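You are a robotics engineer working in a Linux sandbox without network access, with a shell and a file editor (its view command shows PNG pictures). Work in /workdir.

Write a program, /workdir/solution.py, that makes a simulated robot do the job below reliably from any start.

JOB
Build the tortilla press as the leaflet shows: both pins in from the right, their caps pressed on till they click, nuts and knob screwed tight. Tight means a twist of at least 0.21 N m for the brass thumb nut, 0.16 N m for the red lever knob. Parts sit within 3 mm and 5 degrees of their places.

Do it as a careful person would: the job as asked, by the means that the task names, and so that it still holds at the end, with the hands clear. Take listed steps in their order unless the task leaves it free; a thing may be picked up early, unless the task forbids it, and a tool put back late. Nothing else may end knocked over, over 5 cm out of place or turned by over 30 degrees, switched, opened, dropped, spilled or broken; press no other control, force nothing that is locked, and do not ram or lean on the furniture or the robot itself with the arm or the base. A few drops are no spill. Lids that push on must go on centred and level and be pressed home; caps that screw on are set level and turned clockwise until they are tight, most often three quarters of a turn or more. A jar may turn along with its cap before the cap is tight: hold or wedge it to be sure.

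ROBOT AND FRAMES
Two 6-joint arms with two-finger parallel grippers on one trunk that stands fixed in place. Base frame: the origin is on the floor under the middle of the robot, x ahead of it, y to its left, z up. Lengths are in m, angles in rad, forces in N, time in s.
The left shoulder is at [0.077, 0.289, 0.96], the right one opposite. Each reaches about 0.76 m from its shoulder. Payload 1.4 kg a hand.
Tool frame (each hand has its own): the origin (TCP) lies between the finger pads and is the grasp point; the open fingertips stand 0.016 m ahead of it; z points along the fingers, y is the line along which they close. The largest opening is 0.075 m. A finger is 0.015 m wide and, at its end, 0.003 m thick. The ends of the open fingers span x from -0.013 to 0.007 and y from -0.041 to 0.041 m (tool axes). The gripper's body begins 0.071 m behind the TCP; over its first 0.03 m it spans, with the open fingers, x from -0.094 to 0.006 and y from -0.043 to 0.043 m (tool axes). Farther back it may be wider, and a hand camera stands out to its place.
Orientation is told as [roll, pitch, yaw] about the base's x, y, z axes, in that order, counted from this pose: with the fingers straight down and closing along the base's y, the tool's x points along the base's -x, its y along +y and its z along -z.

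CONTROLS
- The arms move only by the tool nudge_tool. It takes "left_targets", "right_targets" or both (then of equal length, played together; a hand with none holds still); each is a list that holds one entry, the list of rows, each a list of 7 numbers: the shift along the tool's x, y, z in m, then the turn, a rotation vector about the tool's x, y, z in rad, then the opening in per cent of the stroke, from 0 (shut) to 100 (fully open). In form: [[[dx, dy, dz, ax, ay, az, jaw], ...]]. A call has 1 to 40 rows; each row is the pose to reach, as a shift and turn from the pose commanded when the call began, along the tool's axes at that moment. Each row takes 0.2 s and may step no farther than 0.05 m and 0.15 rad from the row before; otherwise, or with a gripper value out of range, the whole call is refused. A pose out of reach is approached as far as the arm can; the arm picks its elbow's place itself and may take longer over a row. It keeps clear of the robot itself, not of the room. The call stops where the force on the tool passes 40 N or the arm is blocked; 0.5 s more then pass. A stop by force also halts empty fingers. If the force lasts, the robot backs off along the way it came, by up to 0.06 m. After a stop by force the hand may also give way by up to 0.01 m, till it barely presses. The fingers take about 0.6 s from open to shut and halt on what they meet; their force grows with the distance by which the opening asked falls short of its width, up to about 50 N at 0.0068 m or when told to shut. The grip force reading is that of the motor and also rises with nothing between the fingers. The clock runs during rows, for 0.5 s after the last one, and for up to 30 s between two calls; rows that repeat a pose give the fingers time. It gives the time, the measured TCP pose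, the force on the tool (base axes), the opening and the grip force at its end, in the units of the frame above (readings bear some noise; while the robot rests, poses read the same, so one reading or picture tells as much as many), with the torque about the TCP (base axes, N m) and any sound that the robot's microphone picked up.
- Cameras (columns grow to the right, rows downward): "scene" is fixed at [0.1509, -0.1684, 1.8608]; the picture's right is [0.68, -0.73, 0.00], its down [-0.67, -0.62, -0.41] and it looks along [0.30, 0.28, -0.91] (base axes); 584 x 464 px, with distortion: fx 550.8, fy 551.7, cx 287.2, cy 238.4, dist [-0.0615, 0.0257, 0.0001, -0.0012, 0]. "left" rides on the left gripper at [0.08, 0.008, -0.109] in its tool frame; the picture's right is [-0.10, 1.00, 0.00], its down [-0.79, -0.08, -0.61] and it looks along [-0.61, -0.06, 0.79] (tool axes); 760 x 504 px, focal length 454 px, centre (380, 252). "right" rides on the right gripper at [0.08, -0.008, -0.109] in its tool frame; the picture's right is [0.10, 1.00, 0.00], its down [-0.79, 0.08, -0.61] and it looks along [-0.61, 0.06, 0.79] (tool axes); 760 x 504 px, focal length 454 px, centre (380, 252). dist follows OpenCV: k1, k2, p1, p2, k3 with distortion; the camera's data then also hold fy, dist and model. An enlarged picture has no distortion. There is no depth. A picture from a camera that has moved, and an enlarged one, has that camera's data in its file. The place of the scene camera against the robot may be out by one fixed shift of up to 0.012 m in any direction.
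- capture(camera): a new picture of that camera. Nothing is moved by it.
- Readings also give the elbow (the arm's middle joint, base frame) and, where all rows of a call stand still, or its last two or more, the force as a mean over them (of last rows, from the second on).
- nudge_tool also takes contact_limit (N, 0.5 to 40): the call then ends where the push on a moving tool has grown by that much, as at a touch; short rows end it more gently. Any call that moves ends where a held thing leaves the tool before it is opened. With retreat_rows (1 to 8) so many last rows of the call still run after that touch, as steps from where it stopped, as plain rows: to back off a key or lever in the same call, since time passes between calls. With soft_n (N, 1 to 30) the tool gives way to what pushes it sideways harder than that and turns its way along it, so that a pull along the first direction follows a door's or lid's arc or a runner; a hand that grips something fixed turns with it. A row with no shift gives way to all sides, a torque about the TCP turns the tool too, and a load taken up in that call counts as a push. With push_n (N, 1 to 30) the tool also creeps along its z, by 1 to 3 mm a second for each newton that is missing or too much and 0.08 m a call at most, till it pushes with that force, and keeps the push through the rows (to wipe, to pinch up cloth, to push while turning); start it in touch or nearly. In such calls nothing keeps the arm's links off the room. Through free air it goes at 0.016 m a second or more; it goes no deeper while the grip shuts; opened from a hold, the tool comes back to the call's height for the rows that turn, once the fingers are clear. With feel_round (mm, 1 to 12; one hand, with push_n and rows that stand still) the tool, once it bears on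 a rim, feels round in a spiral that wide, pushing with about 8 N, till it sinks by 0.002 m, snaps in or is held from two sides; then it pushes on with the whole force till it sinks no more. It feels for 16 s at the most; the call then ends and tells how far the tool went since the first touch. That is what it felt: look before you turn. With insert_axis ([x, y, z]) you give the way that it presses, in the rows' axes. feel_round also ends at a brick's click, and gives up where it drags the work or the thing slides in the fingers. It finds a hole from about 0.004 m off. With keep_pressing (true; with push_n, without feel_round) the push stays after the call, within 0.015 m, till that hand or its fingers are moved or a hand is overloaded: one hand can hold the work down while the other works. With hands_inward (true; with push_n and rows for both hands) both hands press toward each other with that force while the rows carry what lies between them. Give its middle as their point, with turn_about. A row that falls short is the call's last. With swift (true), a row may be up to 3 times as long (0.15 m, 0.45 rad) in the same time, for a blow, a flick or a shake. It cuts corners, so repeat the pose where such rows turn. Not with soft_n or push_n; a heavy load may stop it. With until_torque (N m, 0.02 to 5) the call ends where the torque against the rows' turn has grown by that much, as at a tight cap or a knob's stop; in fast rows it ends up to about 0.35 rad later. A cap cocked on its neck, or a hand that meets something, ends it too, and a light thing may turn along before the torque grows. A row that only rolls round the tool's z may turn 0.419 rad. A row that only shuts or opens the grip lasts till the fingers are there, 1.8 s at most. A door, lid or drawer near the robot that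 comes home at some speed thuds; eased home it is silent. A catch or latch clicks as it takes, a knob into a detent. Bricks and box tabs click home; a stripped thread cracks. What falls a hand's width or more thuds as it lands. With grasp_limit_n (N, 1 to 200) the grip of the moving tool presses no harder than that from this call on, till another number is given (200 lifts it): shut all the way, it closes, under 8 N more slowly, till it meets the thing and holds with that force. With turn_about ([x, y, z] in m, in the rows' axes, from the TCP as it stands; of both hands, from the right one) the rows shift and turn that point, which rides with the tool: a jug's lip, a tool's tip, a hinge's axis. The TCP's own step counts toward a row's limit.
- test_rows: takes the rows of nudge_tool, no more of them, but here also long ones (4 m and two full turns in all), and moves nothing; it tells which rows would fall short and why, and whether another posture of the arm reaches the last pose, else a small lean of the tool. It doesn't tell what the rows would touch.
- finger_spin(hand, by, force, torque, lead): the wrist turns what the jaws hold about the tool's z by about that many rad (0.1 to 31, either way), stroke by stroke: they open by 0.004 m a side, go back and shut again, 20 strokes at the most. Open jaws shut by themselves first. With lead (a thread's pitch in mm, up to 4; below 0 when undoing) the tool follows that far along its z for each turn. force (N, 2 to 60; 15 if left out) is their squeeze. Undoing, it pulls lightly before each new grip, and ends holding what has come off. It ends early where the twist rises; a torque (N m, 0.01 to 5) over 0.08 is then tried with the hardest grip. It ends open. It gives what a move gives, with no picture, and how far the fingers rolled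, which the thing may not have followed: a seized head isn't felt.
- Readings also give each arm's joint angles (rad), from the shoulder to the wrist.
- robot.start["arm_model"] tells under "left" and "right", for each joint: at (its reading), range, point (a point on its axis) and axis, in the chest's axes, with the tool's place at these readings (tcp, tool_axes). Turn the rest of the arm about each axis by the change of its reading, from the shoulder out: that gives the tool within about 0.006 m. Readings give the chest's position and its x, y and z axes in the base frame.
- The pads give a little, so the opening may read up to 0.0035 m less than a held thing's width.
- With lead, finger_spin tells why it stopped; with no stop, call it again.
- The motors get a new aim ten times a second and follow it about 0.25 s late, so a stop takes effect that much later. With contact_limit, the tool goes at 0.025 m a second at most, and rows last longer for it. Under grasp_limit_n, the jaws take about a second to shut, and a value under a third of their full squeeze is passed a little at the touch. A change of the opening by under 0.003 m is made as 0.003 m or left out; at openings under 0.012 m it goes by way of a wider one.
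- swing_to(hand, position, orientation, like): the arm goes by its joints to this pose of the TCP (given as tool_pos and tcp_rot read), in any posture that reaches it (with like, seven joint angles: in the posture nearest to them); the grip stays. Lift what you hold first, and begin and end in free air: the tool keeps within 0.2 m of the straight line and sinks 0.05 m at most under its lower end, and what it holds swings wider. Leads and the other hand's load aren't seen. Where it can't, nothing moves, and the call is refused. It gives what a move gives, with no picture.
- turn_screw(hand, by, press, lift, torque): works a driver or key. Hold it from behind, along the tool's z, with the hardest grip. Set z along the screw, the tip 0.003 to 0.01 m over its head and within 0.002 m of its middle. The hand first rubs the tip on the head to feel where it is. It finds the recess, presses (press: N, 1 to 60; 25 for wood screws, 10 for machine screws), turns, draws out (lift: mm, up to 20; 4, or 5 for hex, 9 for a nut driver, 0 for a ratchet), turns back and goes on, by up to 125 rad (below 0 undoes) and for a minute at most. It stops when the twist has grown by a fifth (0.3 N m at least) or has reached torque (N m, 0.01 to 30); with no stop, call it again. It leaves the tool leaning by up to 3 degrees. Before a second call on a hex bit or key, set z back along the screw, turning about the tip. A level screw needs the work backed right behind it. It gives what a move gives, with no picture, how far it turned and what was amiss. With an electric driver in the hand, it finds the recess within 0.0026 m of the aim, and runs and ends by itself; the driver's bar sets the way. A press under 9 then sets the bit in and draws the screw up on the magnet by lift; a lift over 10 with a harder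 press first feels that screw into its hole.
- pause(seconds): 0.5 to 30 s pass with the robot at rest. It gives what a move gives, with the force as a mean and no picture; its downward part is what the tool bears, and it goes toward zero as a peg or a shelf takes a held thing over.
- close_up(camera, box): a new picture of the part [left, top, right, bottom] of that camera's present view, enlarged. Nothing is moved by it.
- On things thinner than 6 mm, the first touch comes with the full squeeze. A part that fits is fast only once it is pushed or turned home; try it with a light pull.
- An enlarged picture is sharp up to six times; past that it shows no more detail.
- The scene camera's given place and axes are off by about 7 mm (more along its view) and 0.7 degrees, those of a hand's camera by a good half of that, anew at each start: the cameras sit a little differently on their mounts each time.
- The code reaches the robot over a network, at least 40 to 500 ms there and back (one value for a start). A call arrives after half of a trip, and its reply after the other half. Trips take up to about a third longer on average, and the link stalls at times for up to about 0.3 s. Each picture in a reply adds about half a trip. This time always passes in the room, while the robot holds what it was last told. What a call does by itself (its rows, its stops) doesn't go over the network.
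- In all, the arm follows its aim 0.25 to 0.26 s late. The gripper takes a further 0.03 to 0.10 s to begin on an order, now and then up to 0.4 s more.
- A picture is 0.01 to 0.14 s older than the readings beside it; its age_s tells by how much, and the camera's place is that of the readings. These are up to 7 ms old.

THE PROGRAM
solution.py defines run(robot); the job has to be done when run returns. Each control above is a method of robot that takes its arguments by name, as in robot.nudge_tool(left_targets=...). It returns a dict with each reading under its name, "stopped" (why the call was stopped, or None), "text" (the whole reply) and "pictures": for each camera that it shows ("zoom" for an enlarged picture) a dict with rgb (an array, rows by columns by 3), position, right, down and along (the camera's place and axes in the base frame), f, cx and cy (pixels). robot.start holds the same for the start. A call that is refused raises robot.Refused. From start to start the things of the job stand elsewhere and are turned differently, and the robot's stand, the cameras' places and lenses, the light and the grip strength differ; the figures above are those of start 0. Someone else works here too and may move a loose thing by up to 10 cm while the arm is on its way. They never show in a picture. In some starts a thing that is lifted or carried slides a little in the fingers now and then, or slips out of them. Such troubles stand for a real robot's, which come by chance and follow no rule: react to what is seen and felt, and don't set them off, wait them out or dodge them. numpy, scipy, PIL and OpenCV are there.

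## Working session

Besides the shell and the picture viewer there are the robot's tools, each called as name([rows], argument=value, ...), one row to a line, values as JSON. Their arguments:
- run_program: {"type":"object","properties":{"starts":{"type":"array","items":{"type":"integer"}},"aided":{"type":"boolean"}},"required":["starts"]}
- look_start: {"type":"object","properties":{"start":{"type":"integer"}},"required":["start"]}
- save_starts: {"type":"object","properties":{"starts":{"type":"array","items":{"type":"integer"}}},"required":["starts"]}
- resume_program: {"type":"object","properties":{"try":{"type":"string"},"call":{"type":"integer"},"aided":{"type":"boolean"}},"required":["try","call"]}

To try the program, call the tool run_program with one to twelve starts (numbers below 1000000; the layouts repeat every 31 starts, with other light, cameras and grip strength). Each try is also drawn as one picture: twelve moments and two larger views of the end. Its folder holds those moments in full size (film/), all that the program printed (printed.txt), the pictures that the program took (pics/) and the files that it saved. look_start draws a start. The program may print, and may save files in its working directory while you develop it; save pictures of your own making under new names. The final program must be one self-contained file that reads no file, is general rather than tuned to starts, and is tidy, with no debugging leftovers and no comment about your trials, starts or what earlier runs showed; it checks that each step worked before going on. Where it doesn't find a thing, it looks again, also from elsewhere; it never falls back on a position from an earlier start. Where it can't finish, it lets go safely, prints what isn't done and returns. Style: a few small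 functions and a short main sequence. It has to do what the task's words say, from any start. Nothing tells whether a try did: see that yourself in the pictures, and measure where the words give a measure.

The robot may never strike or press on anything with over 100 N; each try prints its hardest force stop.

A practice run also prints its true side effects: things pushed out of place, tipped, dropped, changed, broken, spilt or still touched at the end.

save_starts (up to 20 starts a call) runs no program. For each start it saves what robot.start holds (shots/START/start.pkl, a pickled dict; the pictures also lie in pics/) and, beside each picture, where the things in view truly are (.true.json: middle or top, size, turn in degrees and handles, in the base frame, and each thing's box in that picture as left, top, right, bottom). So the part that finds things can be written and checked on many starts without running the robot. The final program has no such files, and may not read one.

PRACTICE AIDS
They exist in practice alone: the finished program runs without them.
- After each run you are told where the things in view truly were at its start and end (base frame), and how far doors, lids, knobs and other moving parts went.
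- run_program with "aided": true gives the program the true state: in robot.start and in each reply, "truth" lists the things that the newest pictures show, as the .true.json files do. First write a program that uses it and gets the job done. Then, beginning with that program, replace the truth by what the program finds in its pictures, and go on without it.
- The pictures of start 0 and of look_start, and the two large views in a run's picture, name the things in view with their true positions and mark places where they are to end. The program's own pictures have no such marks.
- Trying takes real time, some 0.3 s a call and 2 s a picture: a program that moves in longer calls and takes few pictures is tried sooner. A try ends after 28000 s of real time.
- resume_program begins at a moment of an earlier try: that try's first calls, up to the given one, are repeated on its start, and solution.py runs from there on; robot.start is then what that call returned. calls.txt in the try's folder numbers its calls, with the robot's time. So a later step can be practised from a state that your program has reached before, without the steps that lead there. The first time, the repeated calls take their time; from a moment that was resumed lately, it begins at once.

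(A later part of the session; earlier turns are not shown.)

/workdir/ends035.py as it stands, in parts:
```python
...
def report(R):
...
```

run_program(starts=[127,129,132,134,140,141,142,144,146,148,150,151])

```text
start 127: the program ran to its end; ended at 4021 s after 1376 calls; force stops 0; side effects: none; picture: runs/038_start127/film.png
truly, at the start (base frame, m): press base middle [0.459, 0.066, 0.772], turned -97.0 degrees; pressing plate middle [0.443, 0.267, 0.774], turned -88.0 degrees; pressure block middle [0.3, 0.293, 0.759], turned 123.0 degrees; lever fork middle [0.555, -0.17, 0.795], turned -90.0 degrees; press lever middle [0.508, 0.506, 0.765], turned -104.0 degrees; long pin middle [0.466, -0.181, 0.764], turned 0.0 degrees; short pin middle [0.405, -0.121, 0.764], turned 0.0 degrees; red pin cap middle [0.404, -0.21, 0.757], turned 180.0 degrees; red pin cap middle [0.404, -0.265, 0.757], turned 180.0 degrees; brass thumb nut middle [0.312, -0.079, 0.758], turned 32.0 degrees; brass thumb nut middle [0.357, -0.188, 0.758], turned -21.0 degrees; red lever knob middle [0.317, -0.241, 0.765], turned 167.0 degrees; black prep board middle [0.45, -0.18, 0.752], turned -90.0 degrees; red peg middle [0.36, -0.765, 0.748], turned -6.0 degrees; blue prep board middle [0.43, 0.342, 0.744], turned -88.0 degrees
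truly, at the end (base frame, m): press base middle [0.458, 0.066, 0.772], turned -97.0 degrees; pressing plate middle [0.48, 0.063, 0.796], turned -96.0 degrees; pressure block middle [0.493, 0.062, 0.821], turned 84.0 degrees; lever fork middle [0.357, 0.077, 0.817], turned -97.0 degrees; press lever middle [0.475, 0.064, 0.852], turned -96.0 degrees; long pin middle [0.561, 0.053, 0.781], turned 173.0 degrees; short pin middle [0.357, 0.076, 0.844], turned -7.0 degrees; red pin cap middle [0.572, 0.151, 0.781], turned -6.0 degrees; red pin cap middle [0.362, 0.119, 0.844], turned -7.0 degrees; brass thumb nut middle [0.349, 0.01, 0.792], turned -80.0 degrees; brass thumb nut middle [0.365, 0.145, 0.792], turned -56.0 degrees; red lever knob middle [0.583, 0.052, 0.879], turned -150.0 degrees; blue prep board middle [0.428, 0.342, 0.744], turned -88.0 degrees; red peg middle [0.36, -0.765, 0.748], turned -6.0 degrees
first nut: tightened with 0.44 N m
second nut: tightened with 0.40 N m
knob: tightened with 0.41 N m

start 129: the program ran to its end; ended at 3468 s after 1343 calls; force stops 0; side effects: none; picture: runs/038_start129/film.png
truly, at the start (base frame, m): press base middle [0.419, 0.222, 0.772], turned -86.0 degrees; pressing plate middle [0.487, 0.445, 0.774], turned -84.0 degrees; pressure block middle [0.301, 0.431, 0.759], turned 6.0 degrees; lever fork middle [0.555, -0.02, 0.795], turned -90.0 degrees; press lever middle [0.421, 0.6, 0.768], turned -78.0 degrees; long pin middle [0.465, -0.031, 0.764], turned 0.0 degrees; short pin middle [0.405, 0.029, 0.764], turned 0.0 degrees; red pin cap middle [0.404, -0.06, 0.757], turned 180.0 degrees; red pin cap middle [0.404, -0.115, 0.757], turned 180.0 degrees; brass thumb nut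 middle [0.332, 0.074, 0.758], turned -100.0 degrees; brass thumb nut middle [0.308, 0.002, 0.758], turned 87.0 degrees; red lever knob middle [0.315, -0.08, 0.765], turned -178.0 degrees; red peg middle [0.36, -0.615, 0.748], turned -6.0 degrees; green peg middle [0.365, -0.67, 0.748], turned 5.0 degrees; pink peg middle [0.35, -0.725, 0.748], turned -2.0 degrees; blue tin middle [0.51, -0.655, 0.765], turned 90.0 degrees
truly, at the end (base frame, m): press base middle [0.419, 0.222, 0.772], turned -86.0 degrees; pressing plate middle [0.441, 0.224, 0.796], turned -87.0 degrees; pressure block middle [0.455, 0.225, 0.821], turned -89.0 degrees; lever fork middle [0.318, 0.216, 0.817], turned -86.0 degrees; press lever middle [0.436, 0.223, 0.852], turned -86.0 degrees; long pin middle [0.523, 0.228, 0.781], turned -176.0 degrees; short pin middle [0.318, 0.215, 0.844], turned 4.0 degrees; red pin cap middle [0.517, 0.327, 0.781], turned -177.0 degrees; red pin cap middle [0.315, 0.258, 0.844], turned 4.0 degrees; brass thumb nut middle [0.314, 0.284, 0.792], turned 115.0 degrees; red lever knob middle [0.545, 0.23, 0.879], turned -145.0 degrees; red peg middle [0.36, -0.615, 0.748], turned -6.0 degrees; blue prep board middle [0.44, 0.485, 0.744], turned -84.0 degrees; green peg middle [0.365, -0.67, 0.748], turned 5.0 degrees; pink peg middle [0.35, -0.725, 0.748], turned -2.0 degrees; blue tin middle [0.51, -0.655, 0.765], turned 90.0 degrees
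long pin: no grasp brings the long pin to its place
first nut: tightened with 0.39 N m
second nut: tightened with 0.38 N m
knob: tightened with 0.53 N m

start 132: the program ran to its end; ended at 9397 s after 4056 calls; force stops 0; side effects: none; picture: runs/038_start132/film.png
truly, at the start (base frame, m): press base middle [0.517, 0.185, 0.772], turned 95.0 degrees; pressing plate middle [0.542, 0.407, 0.774], turned -91.0 degrees; pressure block middle [0.346, 0.342, 0.759], turned -104.0 degrees; lever fork middle [0.605, -0.07, 0.795], turned -90.0 degrees; press lever middle [0.502, 0.548, 0.768], turned -91.0 degrees; long pin middle [0.515, -0.081, 0.764], turned 0.0 degrees; short pin middle [0.455, -0.021, 0.764], turned 0.0 degrees; red pin cap middle [0.454, -0.11, 0.757], turned 180.0 degrees; red pin cap middle [0.454, -0.165, 0.757], turned 180.0 degrees; brass thumb nut middle [0.335, 0.051, 0.75], turned 42.0 degrees; brass thumb nut middle [0.33, -0.065, 0.75], turned 135.0 degrees; red lever knob middle [0.37, -0.166, 0.765], turned 178.0 degrees; black prep board middle [0.5, -0.08, 0.752], turned -90.0 degrees; blue prep board middle [0.5, 0.453, 0.744], turned -91.0 degrees
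truly, at the end (base frame, m): press base middle [0.501, 0.19, 0.772], turned 98.0 degrees; pressing plate middle [0.48, 0.186, 0.796], turned 98.0 degrees; pressure block middle [0.468, 0.184, 0.821], turned 100.0 degrees; lever fork middle [0.602, 0.206, 0.817], turned 98.0 degrees; press lever middle [0.486, 0.188, 0.852], turned 99.0 degrees; long pin middle [0.399, 0.176, 0.781], turned -172.0 degrees; short pin middle [0.602, 0.208, 0.844], turned 8.0 degrees; red pin cap middle [0.413, 0.078, 0.781], turned -172.0 degrees; red pin cap middle [0.608, 0.164, 0.844], turned -172.0 degrees; brass thumb nut middle [0.592, 0.272, 0.792], turned 112.0 degrees; brass thumb nut middle [0.611, 0.138, 0.792], turned -175.0 degrees; red lever knob middle [0.378, 0.171, 0.879], turned 81.0 degrees; red peg middle [0.41, -0.665, 0.748], turned -6.0 degrees; blue prep board middle [0.5, 0.453, 0.744], turned -91.0 degrees; green peg middle [0.415, -0.72, 0.748], turned 5.0 degrees; pink peg middle [0.4, -0.775, 0.748], turned -2.0 degrees
first nut: the first nut does not get tight
first nut: the first nut does not get tight
first nut: tightened with 0.44 N m
second nut: tightened with 0.45 N m
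knob: tightened with 0.48 N m

start 134: the program ran to its end; ended at 3412 s after 1265 calls; force stops 0; side effects: none; picture: runs/038_start134/film.png
truly, at the start (base frame, m): press base middle [0.416, 0.196, 0.772], turned -87.0 degrees; pressing plate middle [0.422, 0.402, 0.774], turned -92.0 degrees; pressure block middle [0.275, 0.427, 0.759], turned -15.0 degrees; lever fork middle [0.502, -0.022, 0.795], turned -111.0 degrees; press lever middle [0.388, 0.569, 0.768], turned 100.0 degrees; long pin middle [0.415, -0.081, 0.764], turned 0.0 degrees; short pin middle [0.355, -0.021, 0.764], turned 0.0 degrees; red pin cap middle [0.354, -0.11, 0.757], turned 180.0 degrees; red pin cap middle [0.354, -0.165, 0.757], turned 180.0 degrees; brass thumb nut middle [0.31, 0.061, 0.75], turned -174.0 degrees; brass thumb nut middle [0.282, -0.075, 0.758], turned -163.0 degrees; red lever knob middle [0.275, -0.186, 0.765], turned -78.0 degrees; black prep board middle [0.4, -0.08, 0.752], turned -90.0 degrees; blue prep board middle [0.38, 0.449, 0.744], turned -92.0 degrees; press leaflet middle [0.679, 0.216, 0.873], turned -90.0 degrees
truly, at the end (base frame, m): press base middle [0.416, 0.195, 0.772], turned -87.0 degrees; pressing plate middle [0.437, 0.197, 0.796], turned -86.0 degrees; pressure block middle [0.45, 0.198, 0.821], turned -89.0 degrees; lever fork middle [0.314, 0.19, 0.817], turned -86.0 degrees; press lever middle [0.433, 0.196, 0.852], turned -86.0 degrees; red pin cap middle [0.513, 0.299, 0.781], turned -177.0 degrees; red pin cap middle [0.312, 0.231, 0.844], turned -176.0 degrees; brass thumb nut middle [0.31, 0.257, 0.792], turned -20.0 degrees; brass thumb nut middle [0.319, 0.121, 0.792], turned 137.0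 degrees; red lever knob middle [0.542, 0.203, 0.879], turned -148.0 degrees; blue prep board middle [0.38, 0.449, 0.744], turned -92.0 degrees; red peg middle [0.31, -0.665, 0.748], turned -6.0 degrees; green peg middle [0.315, -0.72, 0.748], turned 5.0 degrees; blue tin middle [0.46, -0.705, 0.765], turned 90.0 degrees; pink peg middle [0.3, -0.775, 0.748], turned -2.0 degrees
first nut: the first nut is not where it was
first nut: tightened with 0.39 N m
second nut: tightened with 0.42 N m
knob: tightened with 0.49 N m

start 140: the program ran to its end; ended at 4027 s after 1446 calls; force stops 0; side effects: none; picture: runs/038_start140/film.png
truly, at the start (base frame, m): press base middle [0.532, 0.043, 0.772], turned -85.0 degrees; pressing plate middle [0.542, 0.249, 0.774], turned -91.0 degrees; pressure block middle [0.356, 0.278, 0.759], turned 78.0 degrees; lever fork middle [0.605, -0.22, 0.795], turned -90.0 degrees; press lever middle [0.543, 0.453, 0.763], turned -91.0 degrees; long pin middle [0.516, -0.231, 0.764], turned 0.0 degrees; short pin middle [0.456, -0.171, 0.764], turned 0.0 degrees; red pin cap middle [0.454, -0.26, 0.757], turned 180.0 degrees; red pin cap middle [0.454, -0.315, 0.757], turned 180.0 degrees; brass thumb nut middle [0.352, -0.105, 0.758], turned -107.0 degrees; brass thumb nut middle [0.335, -0.24, 0.75], turned -65.0 degrees; red lever knob middle [0.364, -0.336, 0.765], turned 118.0 degrees; blue prep board middle [0.5, 0.295, 0.744], turned -91.0 degrees; black prep board middle [0.5, -0.23, 0.752], turned -90.0 degrees; red peg middle [0.41, -0.815, 0.748], turned -6.0 degrees
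truly, at the end (base frame, m): press base middle [0.533, 0.044, 0.772], turned -86.0 degrees; pressing plate middle [0.555, 0.046, 0.796], turned -86.0 degrees; pressure block middle [0.569, 0.047, 0.821], turned -89.0 degrees; lever fork middle [0.432, 0.037, 0.817], turned -86.0 degrees; press lever middle [0.55, 0.046, 0.852], turned -86.0 degrees; long pin middle [0.636, 0.051, 0.781], turned -176.0 degrees; short pin middle [0.432, 0.035, 0.844], turned -176.0 degrees; red pin cap middle [0.429, 0.079, 0.844], turned -176.0 degrees; red pin cap middle [0.629, 0.15, 0.781], turned -176.0 degrees; brass thumb nut middle [0.427, 0.105, 0.792], turned -142.0 degrees; brass thumb nut middle [0.437, -0.031, 0.792], turned 16.0 degrees; red lever knob middle [0.659, 0.055, 0.879], turned -124.0 degrees; blue prep board middle [0.5, 0.295, 0.744], turned -91.0 degrees
plate: the left arm was stopped
first nut: tightened with 0.41 N m
second nut: tightened with 0.41 N m
knob: tightened with 0.45 N m

start 141: the program ran to its end; ended at 4119 s after 1545 calls; force stops 0; side effects: none; picture: runs/038_start141/film.png
truly, at the start (base frame, m): press base middle [0.531, 0.024, 0.772], turned -81.0 degrees; pressing plate middle [0.6, 0.278, 0.774], turned -91.0 degrees; pressure block middle [0.405, 0.277, 0.759], turned -90.0 degrees; lever fork middle [0.731, -0.224, 0.793], turned -172.0 degrees; press lever middle [0.559, 0.419, 0.768], turned -91.0 degrees; long pin middle [0.566, -0.23, 0.764], turned 0.0 degrees; short pin middle [0.506, -0.171, 0.764], turned 0.0 degrees; red pin cap middle [0.504, -0.26, 0.757], turned 180.0 degrees; red pin cap middle [0.504, -0.315, 0.757], turned 180.0 degrees; brass thumb nut middle [0.444,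 -0.116, 0.758], turned 33.0 degrees; brass thumb nut middle [0.44, -0.215, 0.758], turned -90.0 degrees; red lever knob middle [0.46, -0.28, 0.765], turned 128.0 degrees; blue prep board middle [0.557, 0.324, 0.744], turned -91.0 degrees
truly, at the end (base frame, m): press base middle [0.531, 0.023, 0.772], turned -81.0 degrees; pressing plate middle [0.553, 0.026, 0.796], turned -81.0 degrees; pressure block middle [0.567, 0.028, 0.821], turned -84.0 degrees; lever fork middle [0.431, 0.007, 0.817], turned -81.0 degrees; press lever middle [0.549, 0.027, 0.852], turned -81.0 degrees; long pin middle [0.634, 0.039, 0.781], turned -171.0 degrees; short pin middle [0.432, 0.006, 0.844], turned -171.0 degrees; red pin cap middle [0.618, 0.136, 0.781], turned -171.0 degrees; red pin cap middle [0.425, 0.05, 0.844], turned -171.0 degrees; brass thumb nut middle [0.42, 0.074, 0.792], turned -64.0 degrees; brass thumb nut middle [0.441, -0.06, 0.792], turned -108.0 degrees; red lever knob middle [0.657, 0.045, 0.879], turned -171.0 degrees
fork: the fork was not found
fork: the fork was not found
fork: the fork was not found
first nut: tightened with 0.43 N m
second nut: tightened with 0.39 N m
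knob: tightened with 0.44 N m

start 142: the program ran to its end; ended at 3998 s after 1511 calls; force stops 0; side effects: none; picture: runs/038_start142/film.png
truly, at the start (base frame, m): press base middle [0.472, 0.08, 0.772], turned -88.0 degrees; pressing plate middle [0.484, 0.305, 0.774], turned -89.0 degrees; pressure block middle [0.316, 0.297, 0.759], turned -109.0 degrees; lever fork middle [0.555, -0.134, 0.795], turned 106.0 degrees; press lever middle [0.472, 0.433, 0.768], turned -91.0 degrees; long pin middle [0.466, -0.181, 0.764], turned 0.0 degrees; short pin middle [0.405, -0.121, 0.764], turned 0.0 degrees; red pin cap middle [0.404, -0.21, 0.757], turned 180.0 degrees; red pin cap middle [0.404, -0.265, 0.757], turned 180.0 degrees; brass thumb nut middle [0.352, -0.041, 0.75], turned 12.0 degrees; brass thumb nut middle [0.278, -0.119, 0.752], turned 99.0 degrees; red lever knob middle [0.316, -0.227, 0.765], turned 41.0 degrees; black prep board middle [0.45, -0.18, 0.752], turned -90.0 degrees; blue prep board middle [0.44, 0.349, 0.744], turned -89.0 degrees
truly, at the end (base frame, m): press base middle [0.473, 0.081, 0.772], turned -89.0 degrees; pressing plate middle [0.495, 0.082, 0.796], turned -89.0 degrees; pressure block middle [0.508, 0.082, 0.821], turned 91.0 degrees; lever fork middle [0.37, 0.079, 0.817], turned -89.0 degrees; press lever middle [0.49, 0.08, 0.852], turned -89.0 degrees; red pin cap middle [0.575, 0.181, 0.781], turned 1.0 degrees; red lever knob middle [0.599, 0.082, 0.879], turned -109.0 degrees; blue prep board middle [0.44, 0.349, 0.744], turned -89.0 degrees; red peg middle [0.36, -0.765, 0.748], turned -6.0 degrees
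first nut: tightened with 0.50 N m
second nut: the left arm was stopped
second nut: tightened with 0.40 N m
knob: tightened with 0.42 N m

start 144: the program ran to its end; ended at 3500 s after 1309 calls; force stops 0; side effects: none; picture: runs/038_start144/film.png
truly, at the start (base frame, m): press base middle [0.527, 0.23, 0.772], turned -90.0 degrees; pressing plate middle [0.524, 0.447, 0.774], turned -94.0 degrees; pressure block middle [0.364, 0.461, 0.759], turned -5.0 degrees; lever fork middle [0.592, 0.001, 0.795], turned -115.0 degrees; press lever middle [0.49, 0.59, 0.768], turned -94.0 degrees; long pin middle [0.504, -0.036, 0.764], turned 3.0 degrees; short pin middle [0.442, 0.021, 0.764], turned 3.0 degrees; red pin cap middle [0.445, -0.068, 0.757], turned -177.0 degrees; red pin cap middle [0.447, -0.123, 0.757], turned -177.0 degrees; brass thumb nut middle [0.342, 0.104, 0.753], turned 9.0 degrees; brass thumb nut middle [0.343, 0.005, 0.758], turned 46.0 degrees; red lever knob middle [0.382, -0.111, 0.769], turned -87.0 degrees; red peg middle [0.41, -0.615, 0.748], turned -6.0 degrees; blue prep board middle [0.483, 0.495, 0.744], turned -94.0 degrees; green peg middle [0.415, -0.67, 0.748], turned 5.0 degrees; pink peg middle [0.4, -0.725, 0.748], turned -2.0 degrees
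truly, at the end (base frame, m): press base middle [0.528, 0.23, 0.772], turned -89.0 degrees; pressing plate middle [0.55, 0.231, 0.796], turned -89.0 degrees; pressure block middle [0.563, 0.231, 0.821], turned -89.0 degrees; lever fork middle [0.426, 0.229, 0.817], turned -89.0 degrees; press lever middle [0.545, 0.23, 0.852], turned -89.0 degrees; long pin middle [0.632, 0.231, 0.781], turned -179.0 degrees; short pin middle [0.426, 0.228, 0.844], turned -179.0 degrees; red pin cap middle [0.63, 0.33, 0.781], turned -179.0 degrees; red pin cap middle [0.425, 0.272, 0.844], turned -179.0 degrees; brass thumb nut middle [0.428, 0.161, 0.792], turned -47.0 degrees; brass thumb nut middle [0.426, 0.297, 0.792], turned 60.0 degrees; red lever knob middle [0.654, 0.231, 0.879], turned -44.0 degrees; red peg middle [0.41, -0.615, 0.748], turned -6.0 degrees; blue prep board middle [0.483, 0.495, 0.744], turned -94.0 degrees; green peg middle [0.415, -0.67, 0.748], turned 5.0 degrees; pink peg middle [0.4, -0.725, 0.748], turned -2.0 degrees
first nut: tightened with 0.40 N m
second nut: tightened with 0.47 N m
knob: tightened with 0.42 N m

start 146: the program ran to its end; ended at 4619 s after 1551 calls; force stops 0; side effects: none; picture: runs/038_start146/film.png
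truly, at the start (base frame, m): press base middle [0.51, 0.08, 0.772], turned -90.0 degrees; pressing plate middle [0.54, 0.29, 0.774], turned -91.0 degrees; pressure block middle [0.353, 0.229, 0.759], turned 75.0 degrees; lever fork middle [0.605, -0.17, 0.795], turned -90.0 degrees; press lever middle [0.499, 0.431, 0.768], turned -91.0 degrees; long pin middle [0.515, -0.181, 0.764], turned 0.0 degrees; short pin middle [0.455, -0.121, 0.764], turned 0.0 degrees; red pin cap middle [0.454, -0.21, 0.757], turned 180.0 degrees; red pin cap middle [0.454, -0.265, 0.757], turned 180.0 degrees; brass thumb nut middle [0.399, -0.04, 0.75], turned -91.0 degrees; brass thumb nut middle [0.38, -0.147, 0.758], turned 29.0 degrees; red lever knob middle [0.415, -0.279, 0.765], turned 2.0 degrees; black prep board middle [0.5, -0.18, 0.752], turned -90.0 degrees; blue prep board middle [0.497, 0.336, 0.744], turned -91.0 degrees
truly, at the end (base frame, m): press base middle [0.508, 0.08, 0.772], turned -90.0 degrees; pressing plate middle [0.53, 0.081, 0.796], turned -90.0 degrees; pressure block middle [0.544, 0.082, 0.821], turned 90.0 degrees; lever fork middle [0.406, 0.079, 0.817], turned -90.0 degrees; press lever middle [0.524, 0.079, 0.852], turned -90.0 degrees; long pin middle [0.612, 0.08, 0.781], turned -180.0 degrees; short pin middle [0.406, 0.077, 0.844], turned -180.0 degrees; red pin cap middle [0.611, 0.179, 0.781], turned -180.0 degrees; red pin cap middle [0.406, 0.121, 0.844], turned -180.0 degrees; brass thumb nut middle [0.407, 0.012, 0.792], turned -136.0 degrees; brass thumb nut middle [0.406, 0.148, 0.792], turned -6.0 degrees; red lever knob middle [0.633, 0.08, 0.879], turned 179.0 degrees; blue prep board middle [0.497, 0.336, 0.744], turned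 -91.0 degrees; red peg middle [0.41, -0.765, 0.748], turned -6.0 degrees
plate: the plate is not home
first nut: tightened with 0.48 N m
second nut: tightened with 0.41 N m
knob: tightened with 0.57 N m

start 148: the program ran to its end; ended at 3625 s after 1519 calls; force stops 0; side effects: none; picture: runs/038_start148/film.png
truly, at the start (base frame, m): press base middle [0.405, 0.23, 0.772], turned -82.0 degrees; pressing plate middle [0.437, 0.459, 0.774], turned -3.0 degrees; pressure block middle [0.308, 0.413, 0.759], turned -167.0 degrees; lever fork middle [0.505, -0.02, 0.795], turned -90.0 degrees; press lever middle [0.409, 0.608, 0.768], turned -91.0 degrees; long pin middle [0.415, -0.031, 0.764], turned 0.0 degrees; short pin middle [0.355, 0.029, 0.764], turned 0.0 degrees; red pin cap middle [0.354, -0.06, 0.757], turned 180.0 degrees; red pin cap middle [0.354, -0.115, 0.757], turned 180.0 degrees; brass thumb nut middle [0.242, 0.15, 0.75], turned 87.0 degrees; brass thumb nut middle [0.268, -0.034, 0.758], turned -35.0 degrees; red lever knob middle [0.251, -0.103, 0.765], turned -157.0 degrees; black prep board middle [0.4, -0.03, 0.752], turned -90.0 degrees; blue prep board middle [0.407, 0.513, 0.744], turned -91.0 degrees; press leaflet middle [0.705, 0.246, 0.873], turned -97.0 degrees
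truly, at the end (base frame, m): press base middle [0.406, 0.232, 0.772], turned -83.0 degrees; pressing plate middle [0.427, 0.236, 0.796], turned -83.0 degrees; pressure block middle [0.44, 0.237, 0.821], turned 99.0 degrees; lever fork middle [0.305, 0.22, 0.817], turned -83.0 degrees; press lever middle [0.424, 0.235, 0.852], turned -83.0 degrees; long pin middle [0.509, 0.244, 0.781], turned -173.0 degrees; short pin middle [0.306, 0.218, 0.844], turned -173.0 degrees; red pin cap middle [0.497, 0.342, 0.781], turned -173.0 degrees; red pin cap middle [0.301, 0.262, 0.844], turned -173.0 degrees; brass thumb nut middle [0.297, 0.287, 0.792], turned -153.0 degrees; brass thumb nut middle [0.314, 0.153, 0.792], turned -97.0 degrees; red lever knob middle [0.533, 0.248, 0.879], turned -138.0 degrees; red peg middle [0.31, -0.615, 0.748], turned -6.0 degrees; blue prep board middle [0.407, 0.513, 0.744], turned -91.0 degrees; green peg middle [0.315, -0.67, 0.748], turned 5.0 degrees; blue tin middle [0.46, -0.655, 0.765], turned 90.0 degrees
plate: the plate is not home
plate: the plate is not home
first nut: the first nut is not where it was
first nut: the first nut is not where it was
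first nut: tightened with 0.43 N m
second nut: tightened with 0.38 N m
knob: tightened with 0.36 N m

start 150: the program ran to its end; ended at 3656 s after 1379 calls; force stops 0; side effects: none; picture: runs/038_start150/film.png
truly, at the start (base frame, m): press base middle [0.509, 0.08, 0.772], turned -90.0 degrees; pressing plate middle [0.536, 0.279, 0.774], turned -79.0 degrees; pressure block middle [0.373, 0.248, 0.759], turned 142.0 degrees; lever fork middle [0.601, -0.146, 0.795], turned -118.0 degrees; press lever middle [0.501, 0.438, 0.768], turned -96.0 degrees; long pin middle [0.516, -0.181, 0.764], turned 0.0 degrees; short pin middle [0.455, -0.121, 0.764], turned 0.0 degrees; red pin cap middle [0.454, -0.21, 0.757], turned 180.0 degrees; red pin cap middle [0.454, -0.265, 0.757], turned 180.0 degrees; brass thumb nut middle [0.345, 0.033, 0.75], turned -151.0 degrees; brass thumb nut middle [0.386, -0.133, 0.758], turned 176.0 degrees; red lever knob middle [0.336, -0.283, 0.757], turned -113.0 degrees; blue prep board middle [0.49, 0.344, 0.744], turned -96.0 degrees; red peg middle [0.41, -0.765, 0.748], turned -6.0 degrees; black prep board middle [0.5, -0.18, 0.752], turned -90.0 degrees
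truly, at the end (base frame, m): press base middle [0.512, 0.082, 0.772], turned -91.0 degrees; pressing plate middle [0.534, 0.081, 0.796], turned -91.0 degrees; pressure block middle [0.547, 0.081, 0.821], turned 86.0 degrees; lever fork middle [0.41, 0.083, 0.817], turned -91.0 degrees; press lever middle [0.529, 0.082, 0.852], turned -91.0 degrees; long pin middle [0.615, 0.079, 0.781], turned 179.0 degrees; short pin middle [0.41, 0.082, 0.844], turned 179.0 degrees; red pin cap middle [0.411, 0.126, 0.844], turned 179.0 degrees; red pin cap middle [0.617, 0.178, 0.781], turned 179.0 degrees; brass thumb nut middle [0.409, 0.016, 0.792], turned -155.0 degrees; brass thumb nut middle [0.412, 0.152, 0.792], turned 137.0 degrees; red lever knob middle [0.638, 0.08, 0.879], turned -161.0 degrees; blue prep board middle [0.49, 0.344, 0.744], turned -96.0 degrees; red peg middle [0.41, -0.765, 0.748], turned -6.0 degrees
first nut: tightened with 0.43 N m
second nut: tightened with 0.45 N m
knob: tightened with 0.37 N m

start 151: the program ran to its end; ended at 3186 s after 1309 calls; force stops 0; side effects: none; picture: runs/038_start151/film.png
truly, at the start (base frame, m): press base middle [0.517, 0.181, 0.772], turned -101.0 degrees; pressing plate middle [0.54, 0.409, 0.774], turned -88.0 degrees; pressure block middle [0.368, 0.404, 0.759], turned 43.0 degrees; lever fork middle [0.627, -0.069, 0.795], turned 103.0 degrees; press lever middle [0.492, 0.547, 0.768], turned -88.0 degrees; long pin middle [0.515, -0.081, 0.764], turned 0.0 degrees; short pin middle [0.455, -0.021, 0.764], turned 0.0 degrees; red pin cap middle [0.454, -0.11, 0.757], turned 180.0 degrees; red pin cap middle [0.454, -0.165, 0.757], turned 180.0 degrees; brass thumb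 nut middle [0.409, 0.026, 0.758], turned 38.0 degrees; brass thumb nut middle [0.387, -0.048, 0.758], turned -124.0 degrees; red lever knob middle [0.372, -0.185, 0.765], turned -83.0 degrees; red peg middle [0.41, -0.665, 0.748], turned -6.0 degrees; blue prep board middle [0.495, 0.452, 0.744], turned -88.0 degrees; black prep board middle [0.5, -0.08, 0.752], turned -90.0 degrees; green peg middle [0.415, -0.72, 0.748], turned 5.0 degrees
truly, at the end (base frame, m): press base middle [0.516, 0.181, 0.772], turned -100.0 degrees; pressing plate middle [0.538, 0.177, 0.796], turned -100.0 degrees; pressure block middle [0.551, 0.175, 0.821], turned 77.0 degrees; lever fork middle [0.416, 0.199, 0.817], turned -100.0 degrees; press lever middle [0.533, 0.178, 0.852], turned -100.0 degrees; long pin middle [0.618, 0.161, 0.781], turned 170.0 degrees; short pin middle [0.416, 0.196, 0.844], turned 169.0 degrees; red pin cap middle [0.424, 0.239, 0.844], turned 169.0 degrees; red pin cap middle [0.635, 0.259, 0.781], turned 170.0 degrees; brass thumb nut middle [0.404, 0.132, 0.792], turned 20.0 degrees; brass thumb nut middle [0.428, 0.266, 0.792], turned 92.0 degrees; red lever knob middle [0.641, 0.158, 0.879], turned -155.0 degrees; blue prep board middle [0.495, 0.452, 0.744], turned -88.0 degrees; red peg middle [0.41, -0.665, 0.748], turned -6.0 degrees; green peg middle [0.415, -0.72, 0.748], turned 5.0 degrees; pink peg middle [0.4, -0.775, 0.748], turned -2.0 degrees
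first nut: tightened with 0.44 N m
second nut: tightened with 0.44 N m
knob: tightened with 0.51 N m
```

```bash
cd /workdir; cmp solution.py runs/038_start127/solution.py && echo same file; cat > ends038.py <<'E'
from ends035 import report
R={
127:((458,66,-97),dict(plate=(480,63,796),block=(493,62,821),fork=(357,77,817),lever=(475,64,852),lpin=(561,53,781),spin=(357,76,844),lcap=(572,151,781),scap=(362,119,844),nutR=(349,10,792),nutL=(365,145,792),knob=(583,52,879))),
129:((419,222,-86),dict(plate=(441,224,796),block=(455,225,821),fork=(318,216,817),lever=(436,223,852),lpin=(523,228,781),spin=(318,215,844),lcap=(517,327,781),scap=(315,258,844),nutL=(314,284,792),knob=(545,230,879))),
132:((501,190,98),dict(plate=(480,186,796),block=(468,184,821),fork=(602,206,817),lever=(486,188,852),lpin=(399,176,781),spin=(602,208,844),lcap=(413,78,781),scap=(608,164,844),nutR=(592,272,792),nutL=(611,138,792),knob=(378,171,879))),
134:((416,195,-87),dict(plate=(437,197,796),block=(450,198,821),fork=(314,190,817),lever=(433,196,852),lcap=(513,299,781),scap=(312,231,844),nutL=(310,257,792),nutR=(319,121,792),knob=(542,203,879))),
140:((533,44,-86),dict(plate=(555,46,796),block=(569,47,821),fork=(432,37,817),lever=(550,46,852),lpin=(636,51,781),spin=(432,35,844),scap=(429,79,844),lcap=(629,150,781),nutL=(427,105,792),nutR=(437,-31,792),knob=(659,55,879))),
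141:((531,23,-81),dict(plate=(553,26,796),block=(567,28,821),fork=(431,7,817),lever=(549,27,852),lpin=(634,39,781),spin=(432,6,844),lcap=(618,136,781),scap=(425,50,844),nutL=(420,74,792),nutR=(441,-60,792),knob=(657,45,879))),
142:((473,81,-89),dict(plate=(495,82,796),block=(508,82,821),fork=(370,79,817),lever=(490,80,852),lcap=(575,181,781),knob=(599,82,879))),
144:((528,230,-89),dict(plate=(550,231,796),block=(563,231,821),fork=(426,229,817),lever=(545,230,852),lpin=(632,231,781),spin=(426,228,844),lcap=(630,330,781),scap=(425,272,844),nutR=(428,161,792),nutL=(426,297,792),knob=(654,231,879))),
146:((508,80,-90),dict(plate=(530,81,796),block=(544,82,821),fork=(406,79,817),lever=(524,79,852),lpin=(612,80,781),spin=(406,77,844),lcap=(611,179,781),scap=(406,121,844),nutR=(407,12,792),nutL=(406,148,792),knob=(633,80,879))),
148:((406,232,-83),dict(plate=(427,236,796),block=(440,237,821),fork=(305,220,817),lever=(424,235,852),lpin=(509,244,781),spin=(306,218,844),lcap=(497,342,781),scap=(301,262,844),nutL=(297,287,792),nutR=(314,153,792),knob=(533,248,879))),
150:((512,82,-91),dict(plate=(534,81,796),block=(547,81,821),fork=(410,83,817),lever=(529,82,852),lpin=(615,79,781),spin=(410,82,844),scap=(411,126,844),lcap=(617,178,781),nutR=(409,16,792),nutL=(412,152,792),knob=(638,80,879))),
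151:((516,181,-100),dict(plate=(538,177,796),block=(551,175,821),fork=(416,199,817),lever=(533,178,852),lpin=(618,161,781),spin=(416,196,844),scap=(424,239,844),lcap=(635,259,781),nutR=(404,132,792),nutL=(428,266,792),knob=(641,158,879))),
}
report(R)
E
OMP_NUM_THREADS=1 python ends038.py; ls runs/038_start132 runs/038_start132/film; ls runs/038_start132/pics | wc -l; ls runs/038_start132/pics | tail -4; head -3 runs/038_start132/calls.txt; for d in runs/038_start*; do echo $d $(awk '{$1="";$2="";$3="";print}' $d/calls.txt | sort | uniq -c | sort -rn | head -8 | tr -s ' ' | tr '\n' ';' | cut -c1-260); done
```

```text
same file
127 11 parts, worst lever 1.1 mm
129 10 parts, worst lcap 1.5 mm
132 11 parts, worst spin 2.0 mm
134 9 parts, worst block 1.3 mm
140 11 parts, worst knob 1.6 mm
141 11 parts, worst lever 2.6 mm
142 6 parts, worst lever 1.6 mm
144 11 parts, worst scap 1.3 mm
146 11 parts, worst block 2.0 mm
148 11 parts, worst lever 2.4 mm
150 11 parts, worst lever 1.0 mm
151 11 parts, worst spin 2.0 mm
runs/038_start132:
calls.txt
film
film.png
pics
printed.txt
solution.py

runs/038_start132/film:
00_0s.png
01_141s.png
02_382s.png
03_908s.png
04_1401s.png
05_2129s.png
06_3402s.png
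07_4183s.png
08_5142s.png
09_6321s.png
10_7767s.png
11_9397s.png
1766
993_left.json
993_left.png
997_left.json
997_left.png
1 1.1 s swing_to
2 7.5 s nudge_tool
3 8.9 s swing_to
runs/038_start127 1106 nudge_tool; 241 capture; 27 close_up; 2 swing_to;
runs/038_start129 1046 nudge_tool; 265 capture; 30 close_up; 2 swing_to;
runs/038_start132 3174 nudge_tool; 849 capture; 31 close_up; 2 swing_to;
runs/038_start134 1015 nudge_tool; 216 capture; 32 close_up; 2 swing_to;
runs/038_start140 1172 nudge_tool; 237 capture; 33 close_up; 4 swing_to;
runs/038_start141 1204 nudge_tool; 300 capture; 39 close_up; 2 swing_to;
runs/038_start142 1220 nudge_tool; 259 capture; 28 close_up; 4 swing_to;
runs/038_start144 1050 nudge_tool; 224 capture; 33 close_up; 2 swing_to;
runs/038_start146 1243 nudge_tool; 270 capture; 36 close_up; 2 swing_to;
runs/038_start148 1219 nudge_tool; 261 capture; 37 close_up; 2 swing_to;
runs/038_start150 1108 nudge_tool; 241 capture; 28 close_up; 2 swing_to;
runs/038_start151 1058 nudge_tool; 219 capture; 30 close_up; 2 swing_to;
```

View /workdir/runs/038_start132/film.png

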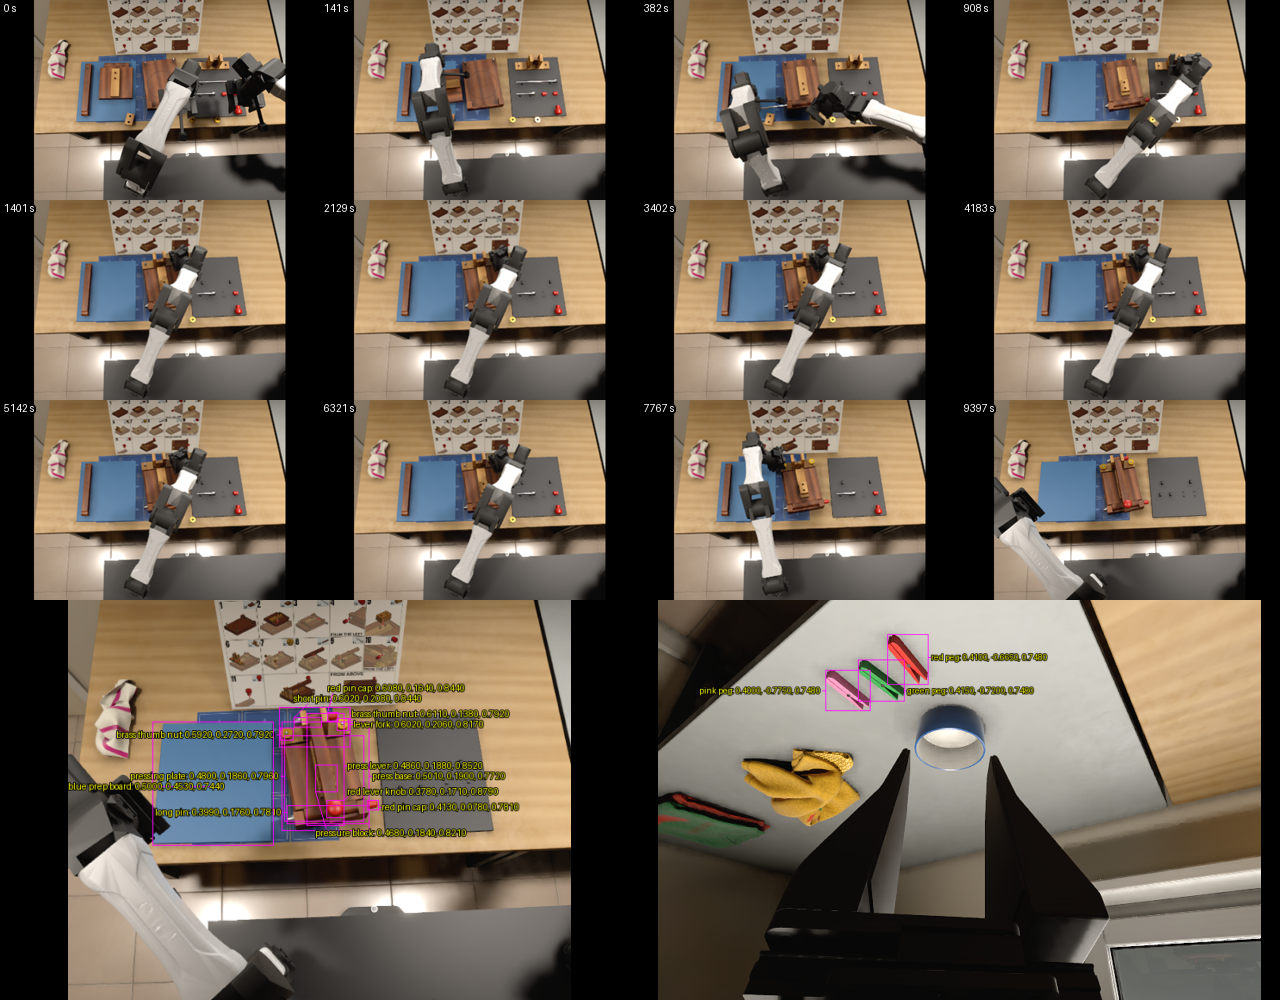

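View /workdir/runs/038_start142/film.png

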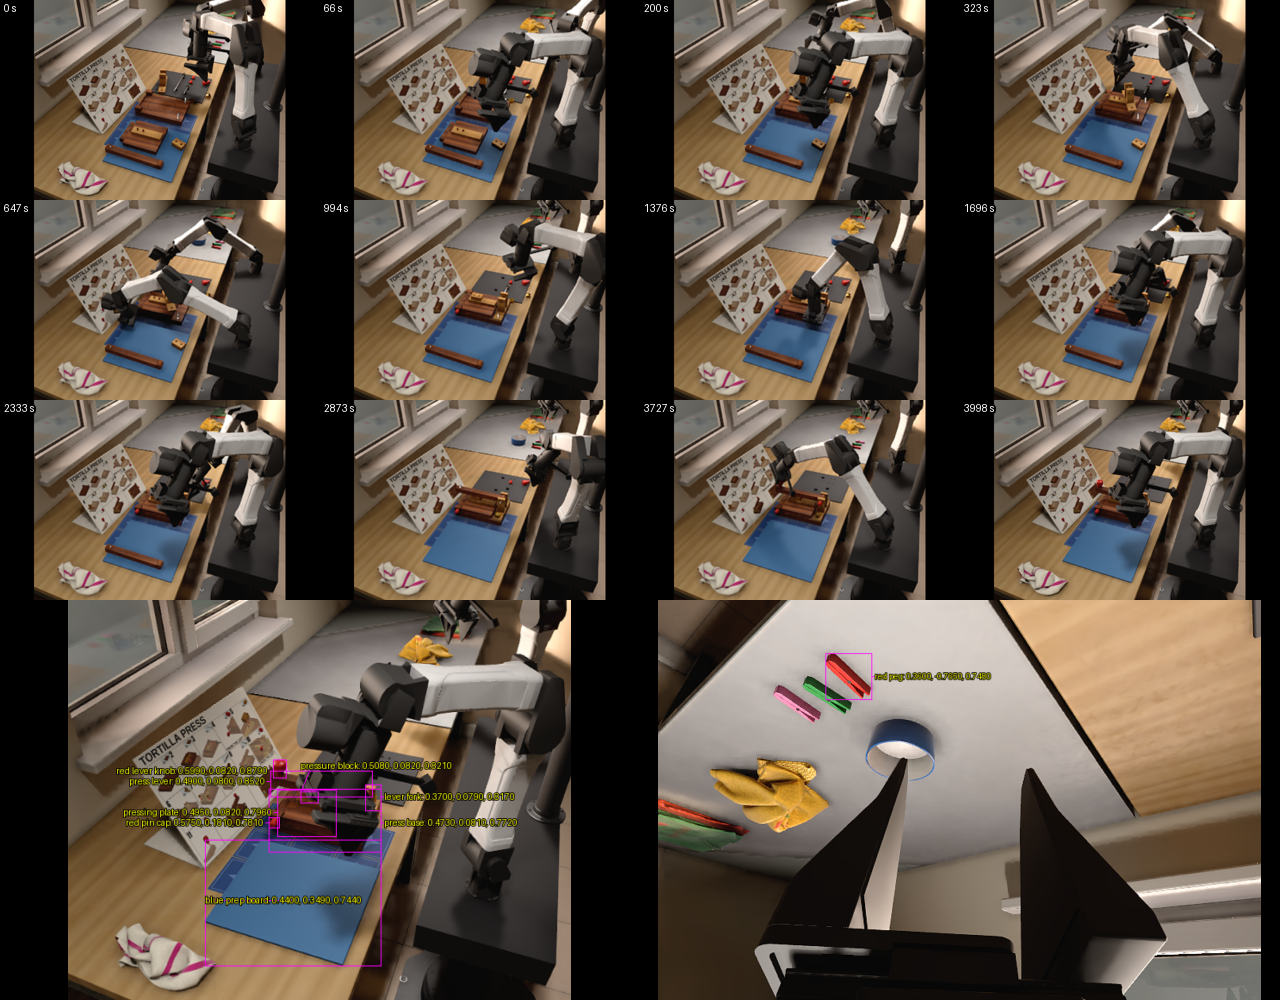

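```bash
cd /workdir && cat > /tmp/sheet.py <<'E'
import sys,glob,re,cv2,numpy as np
def pics(run):
    fs=glob.glob(f'/workdir/runs/{run}/pics/*.png');return sorted(fs,key=lambda f:int(re.findall(r'/(\d+)_',f)[-1]))
def when(run):
    return {int(l.split()[0]):float(l.split()[1]) for l in open(f'/workdir/runs/{run}/calls.txt')}
def sheet(items,out,cols=4,w=480):
    ims=[]
    for run,f in items:
        n=int(re.findall(r'/(\d+)_',f)[-1]);im=cv2.resize(cv2.imread(f),(w,w*504//760),interpolation=cv2.INTER_AREA)
        cv2.putText(im,f"{run[-3:]} #{n} {when(run).get(n,0):.0f}s {f.split('_')[-1][:-4]}",(4,18),0,.55,(0,255,255),2);ims.append(im)
    while len(ims)%cols: ims.append(0*ims[0])
    cv2.imwrite(out,np.vstack([np.hstack(ims[i:i+cols]) for i in range(0,len(ims),cols)]))
def near(run,t):
    W=when(run);return min((f for f in pics(run) if 'zoom' not in f),key=lambda f:abs(W.get(int(re.findall(r'/(\d+)_',f)[-1]),0)-t))
E
cat > /tmp/s1.py <<'E'
import sys;sys.path.insert(0,'/tmp')
from sheet import *
it=[]
for s in (142,134,129):
    r=f'038_start{s}';it+=[(r,f) for f in pics(r)[-6:-2]]
sheet(it,'/tmp/a.png')
r='038_start132'
sheet([(r,near(r,t)) for t in (1150,1250,1350,1600,2200,3000,3600,4200,5000,5800,6400,6700,6900,7100,7300,7500)],'/tmp/b.png')
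E
python /tmp/s1.py; cat runs/038_start132/pics/997_left.json | head -c 600; grep -n "^def tighten" -A42 solution.py; grep -n "^def stroke" -A24 solution.py
```

```text
{"position": [0.4947, 0.0695, 0.7905], "right": [-0.4091, 0.9022, 0.1364], "down": [-0.0698, -0.1801, 0.9811], "along": [0.9098, 0.3919, 0.1367], "f": 453.5, "cx": 380.0, "cy": 252.0, "age_s": 0.046}2023:def tighten(cell, arm, seat, angle, twists, pace):
2024-    """Turns stroke by stroke, in short ones once the twist rises, till that is well above what the part needs."""
2025-    part, need, widest = seat.part, seat.part.kind.torque, 0
2026-    for count in range(400):
2027-        rise = twists - np.clip(np.median(twists[:12]), .06, .1)
2028-        if count and rise[-1] > need + .11 or count > 9 and rise[-10:].mean() > need + .03:
2029-            return angle
2030-        first, last = (free_turn(cell, arm, seat, way) for way in (1, -1))
2031-        widest = max(widest, first - last)
2032-        if first - last < max(.1, widest / 4):
2033-            raise Trouble(f"there is no room to turn the {part.name}")
2034-        if angle < last + min(.25, (first - last) / 2) or not count and len(twists) > 1:
2035-            go_back(cell, arm, part, angle, first)
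2036-            arm.grip(0)
2037-            angle = first
2038-        slack = max(seat.offset()[2] - .0025, 0) * 2 * np.pi / PITCH
2039-        step = .04 if rise[-2:].max() > need else .06 if rise[-2:].max() > .07 else pace
2040-        turn = max(min(slack + step, angle - last), .03)
2041-        twists.append(stroke(arm, seat, angle, turn))
2042-        angle -= turn
2043-    raise Trouble(f"the {part.name} does not get tight")
2044-
2045-
2046-def centre_lever(cell, seat):
2047-    """Swings the lever by its knob to the middle of its play; what one swing falls short, the next goes farther."""
2048-    knob, lever, slack, side = seat.part, seat.mate, 1 * MM, 0
2049-    for allowed in np.linspace(1.4, 2.2, 6) * MM:
2050-        lever.doubt(0, [0, 0, 1.5], lever.pose)
2051-        for part in (lever, knob):
2052-            inspect(cell, part)
2053-        aside = (inv(cell.base.pose) @ knob.pose)[1, 3]
2054-        if abs(aside) < allowed:
2055-            return
2056-        slack, side = np.clip(slack + .7 * side * aside, 0, 4 * MM), np.sign(aside)
2057-        arm = regrasp(cell, seat, cell.arms)
2058-        swing = spin(Z, -(aside + side * slack) / seat.local[0, 3], lever.pose[:3, 3])
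2059-        goal = swing @ arm.pose
2060-        for gain in (0, .8, .6):
2061-            arm.steer(goal, .01 * Z, gain)
2062-            arm.move(goal)
2063-        lever.local = inv(lever.parent.pose) @ swing @ lever.pose
2064-        let_go(cell, arm)
2065-    raise Trouble("the lever stays off the middle")
2010:def stroke(arm, seat, angle, turn):
2011-    """Turns the part clockwise with a light push, and gives the twist that this takes in the end."""
2012-    part, height = seat.part, max(seat.offset()[2], 0)
2013-    sunk = min(turn * PITCH / (2 * np.pi), height)
2014-    arm.follow(circling(arm, part, angle, angle - turn, .025, sunk)[1:], push=seat.push(2), rest=3)
2015-    astray = norm(arm.force) > 25 or arm.miss(tool_pose(arm.side, arm.target)) > .012
2016-    if astray or abs(arm.width - arm.grasp.width + .001) > .004:
2017-        raise Trouble(f"the fingers have lost the {part.name}")
2018-    part.attach(seat.mate, seat.pose(height - sunk), spread([.3, .3, 1.2], .3))
2019-    seat.mate.doubt([.3, .3, 0], [0, 0, .3])
2020-    return (arm.torque + np.cross((arm.pose - part.pose)[:3, 3], arm.force)) @ seat.pose()[:3, 2]
2021-
2022-
2023-def tighten(cell, arm, seat, angle, twists, pace):
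2024-    """Turns stroke by stroke, in short ones once the twist rises, till that is well above what the part needs."""
2025-    part, need, widest = seat.part, seat.part.kind.torque, 0
2026-    for count in range(400):
2027-        rise = twists - np.clip(np.median(twists[:12]), .06, .1)
2028-        if count and rise[-1] > need + .11 or count > 9 and rise[-10:].mean() > need + .03:
2029-            return angle
2030-        first, last = (free_turn(cell, arm, seat, way) for way in (1, -1))
2031-        widest = max(widest, first - last)
2032-        if first - last < max(.1, widest / 4):
2033-            raise Trouble(f"there is no room to turn the {part.name}")
2034-        if angle < last + min(.25, (first - last) / 2) or not count and len(twists) > 1:
```

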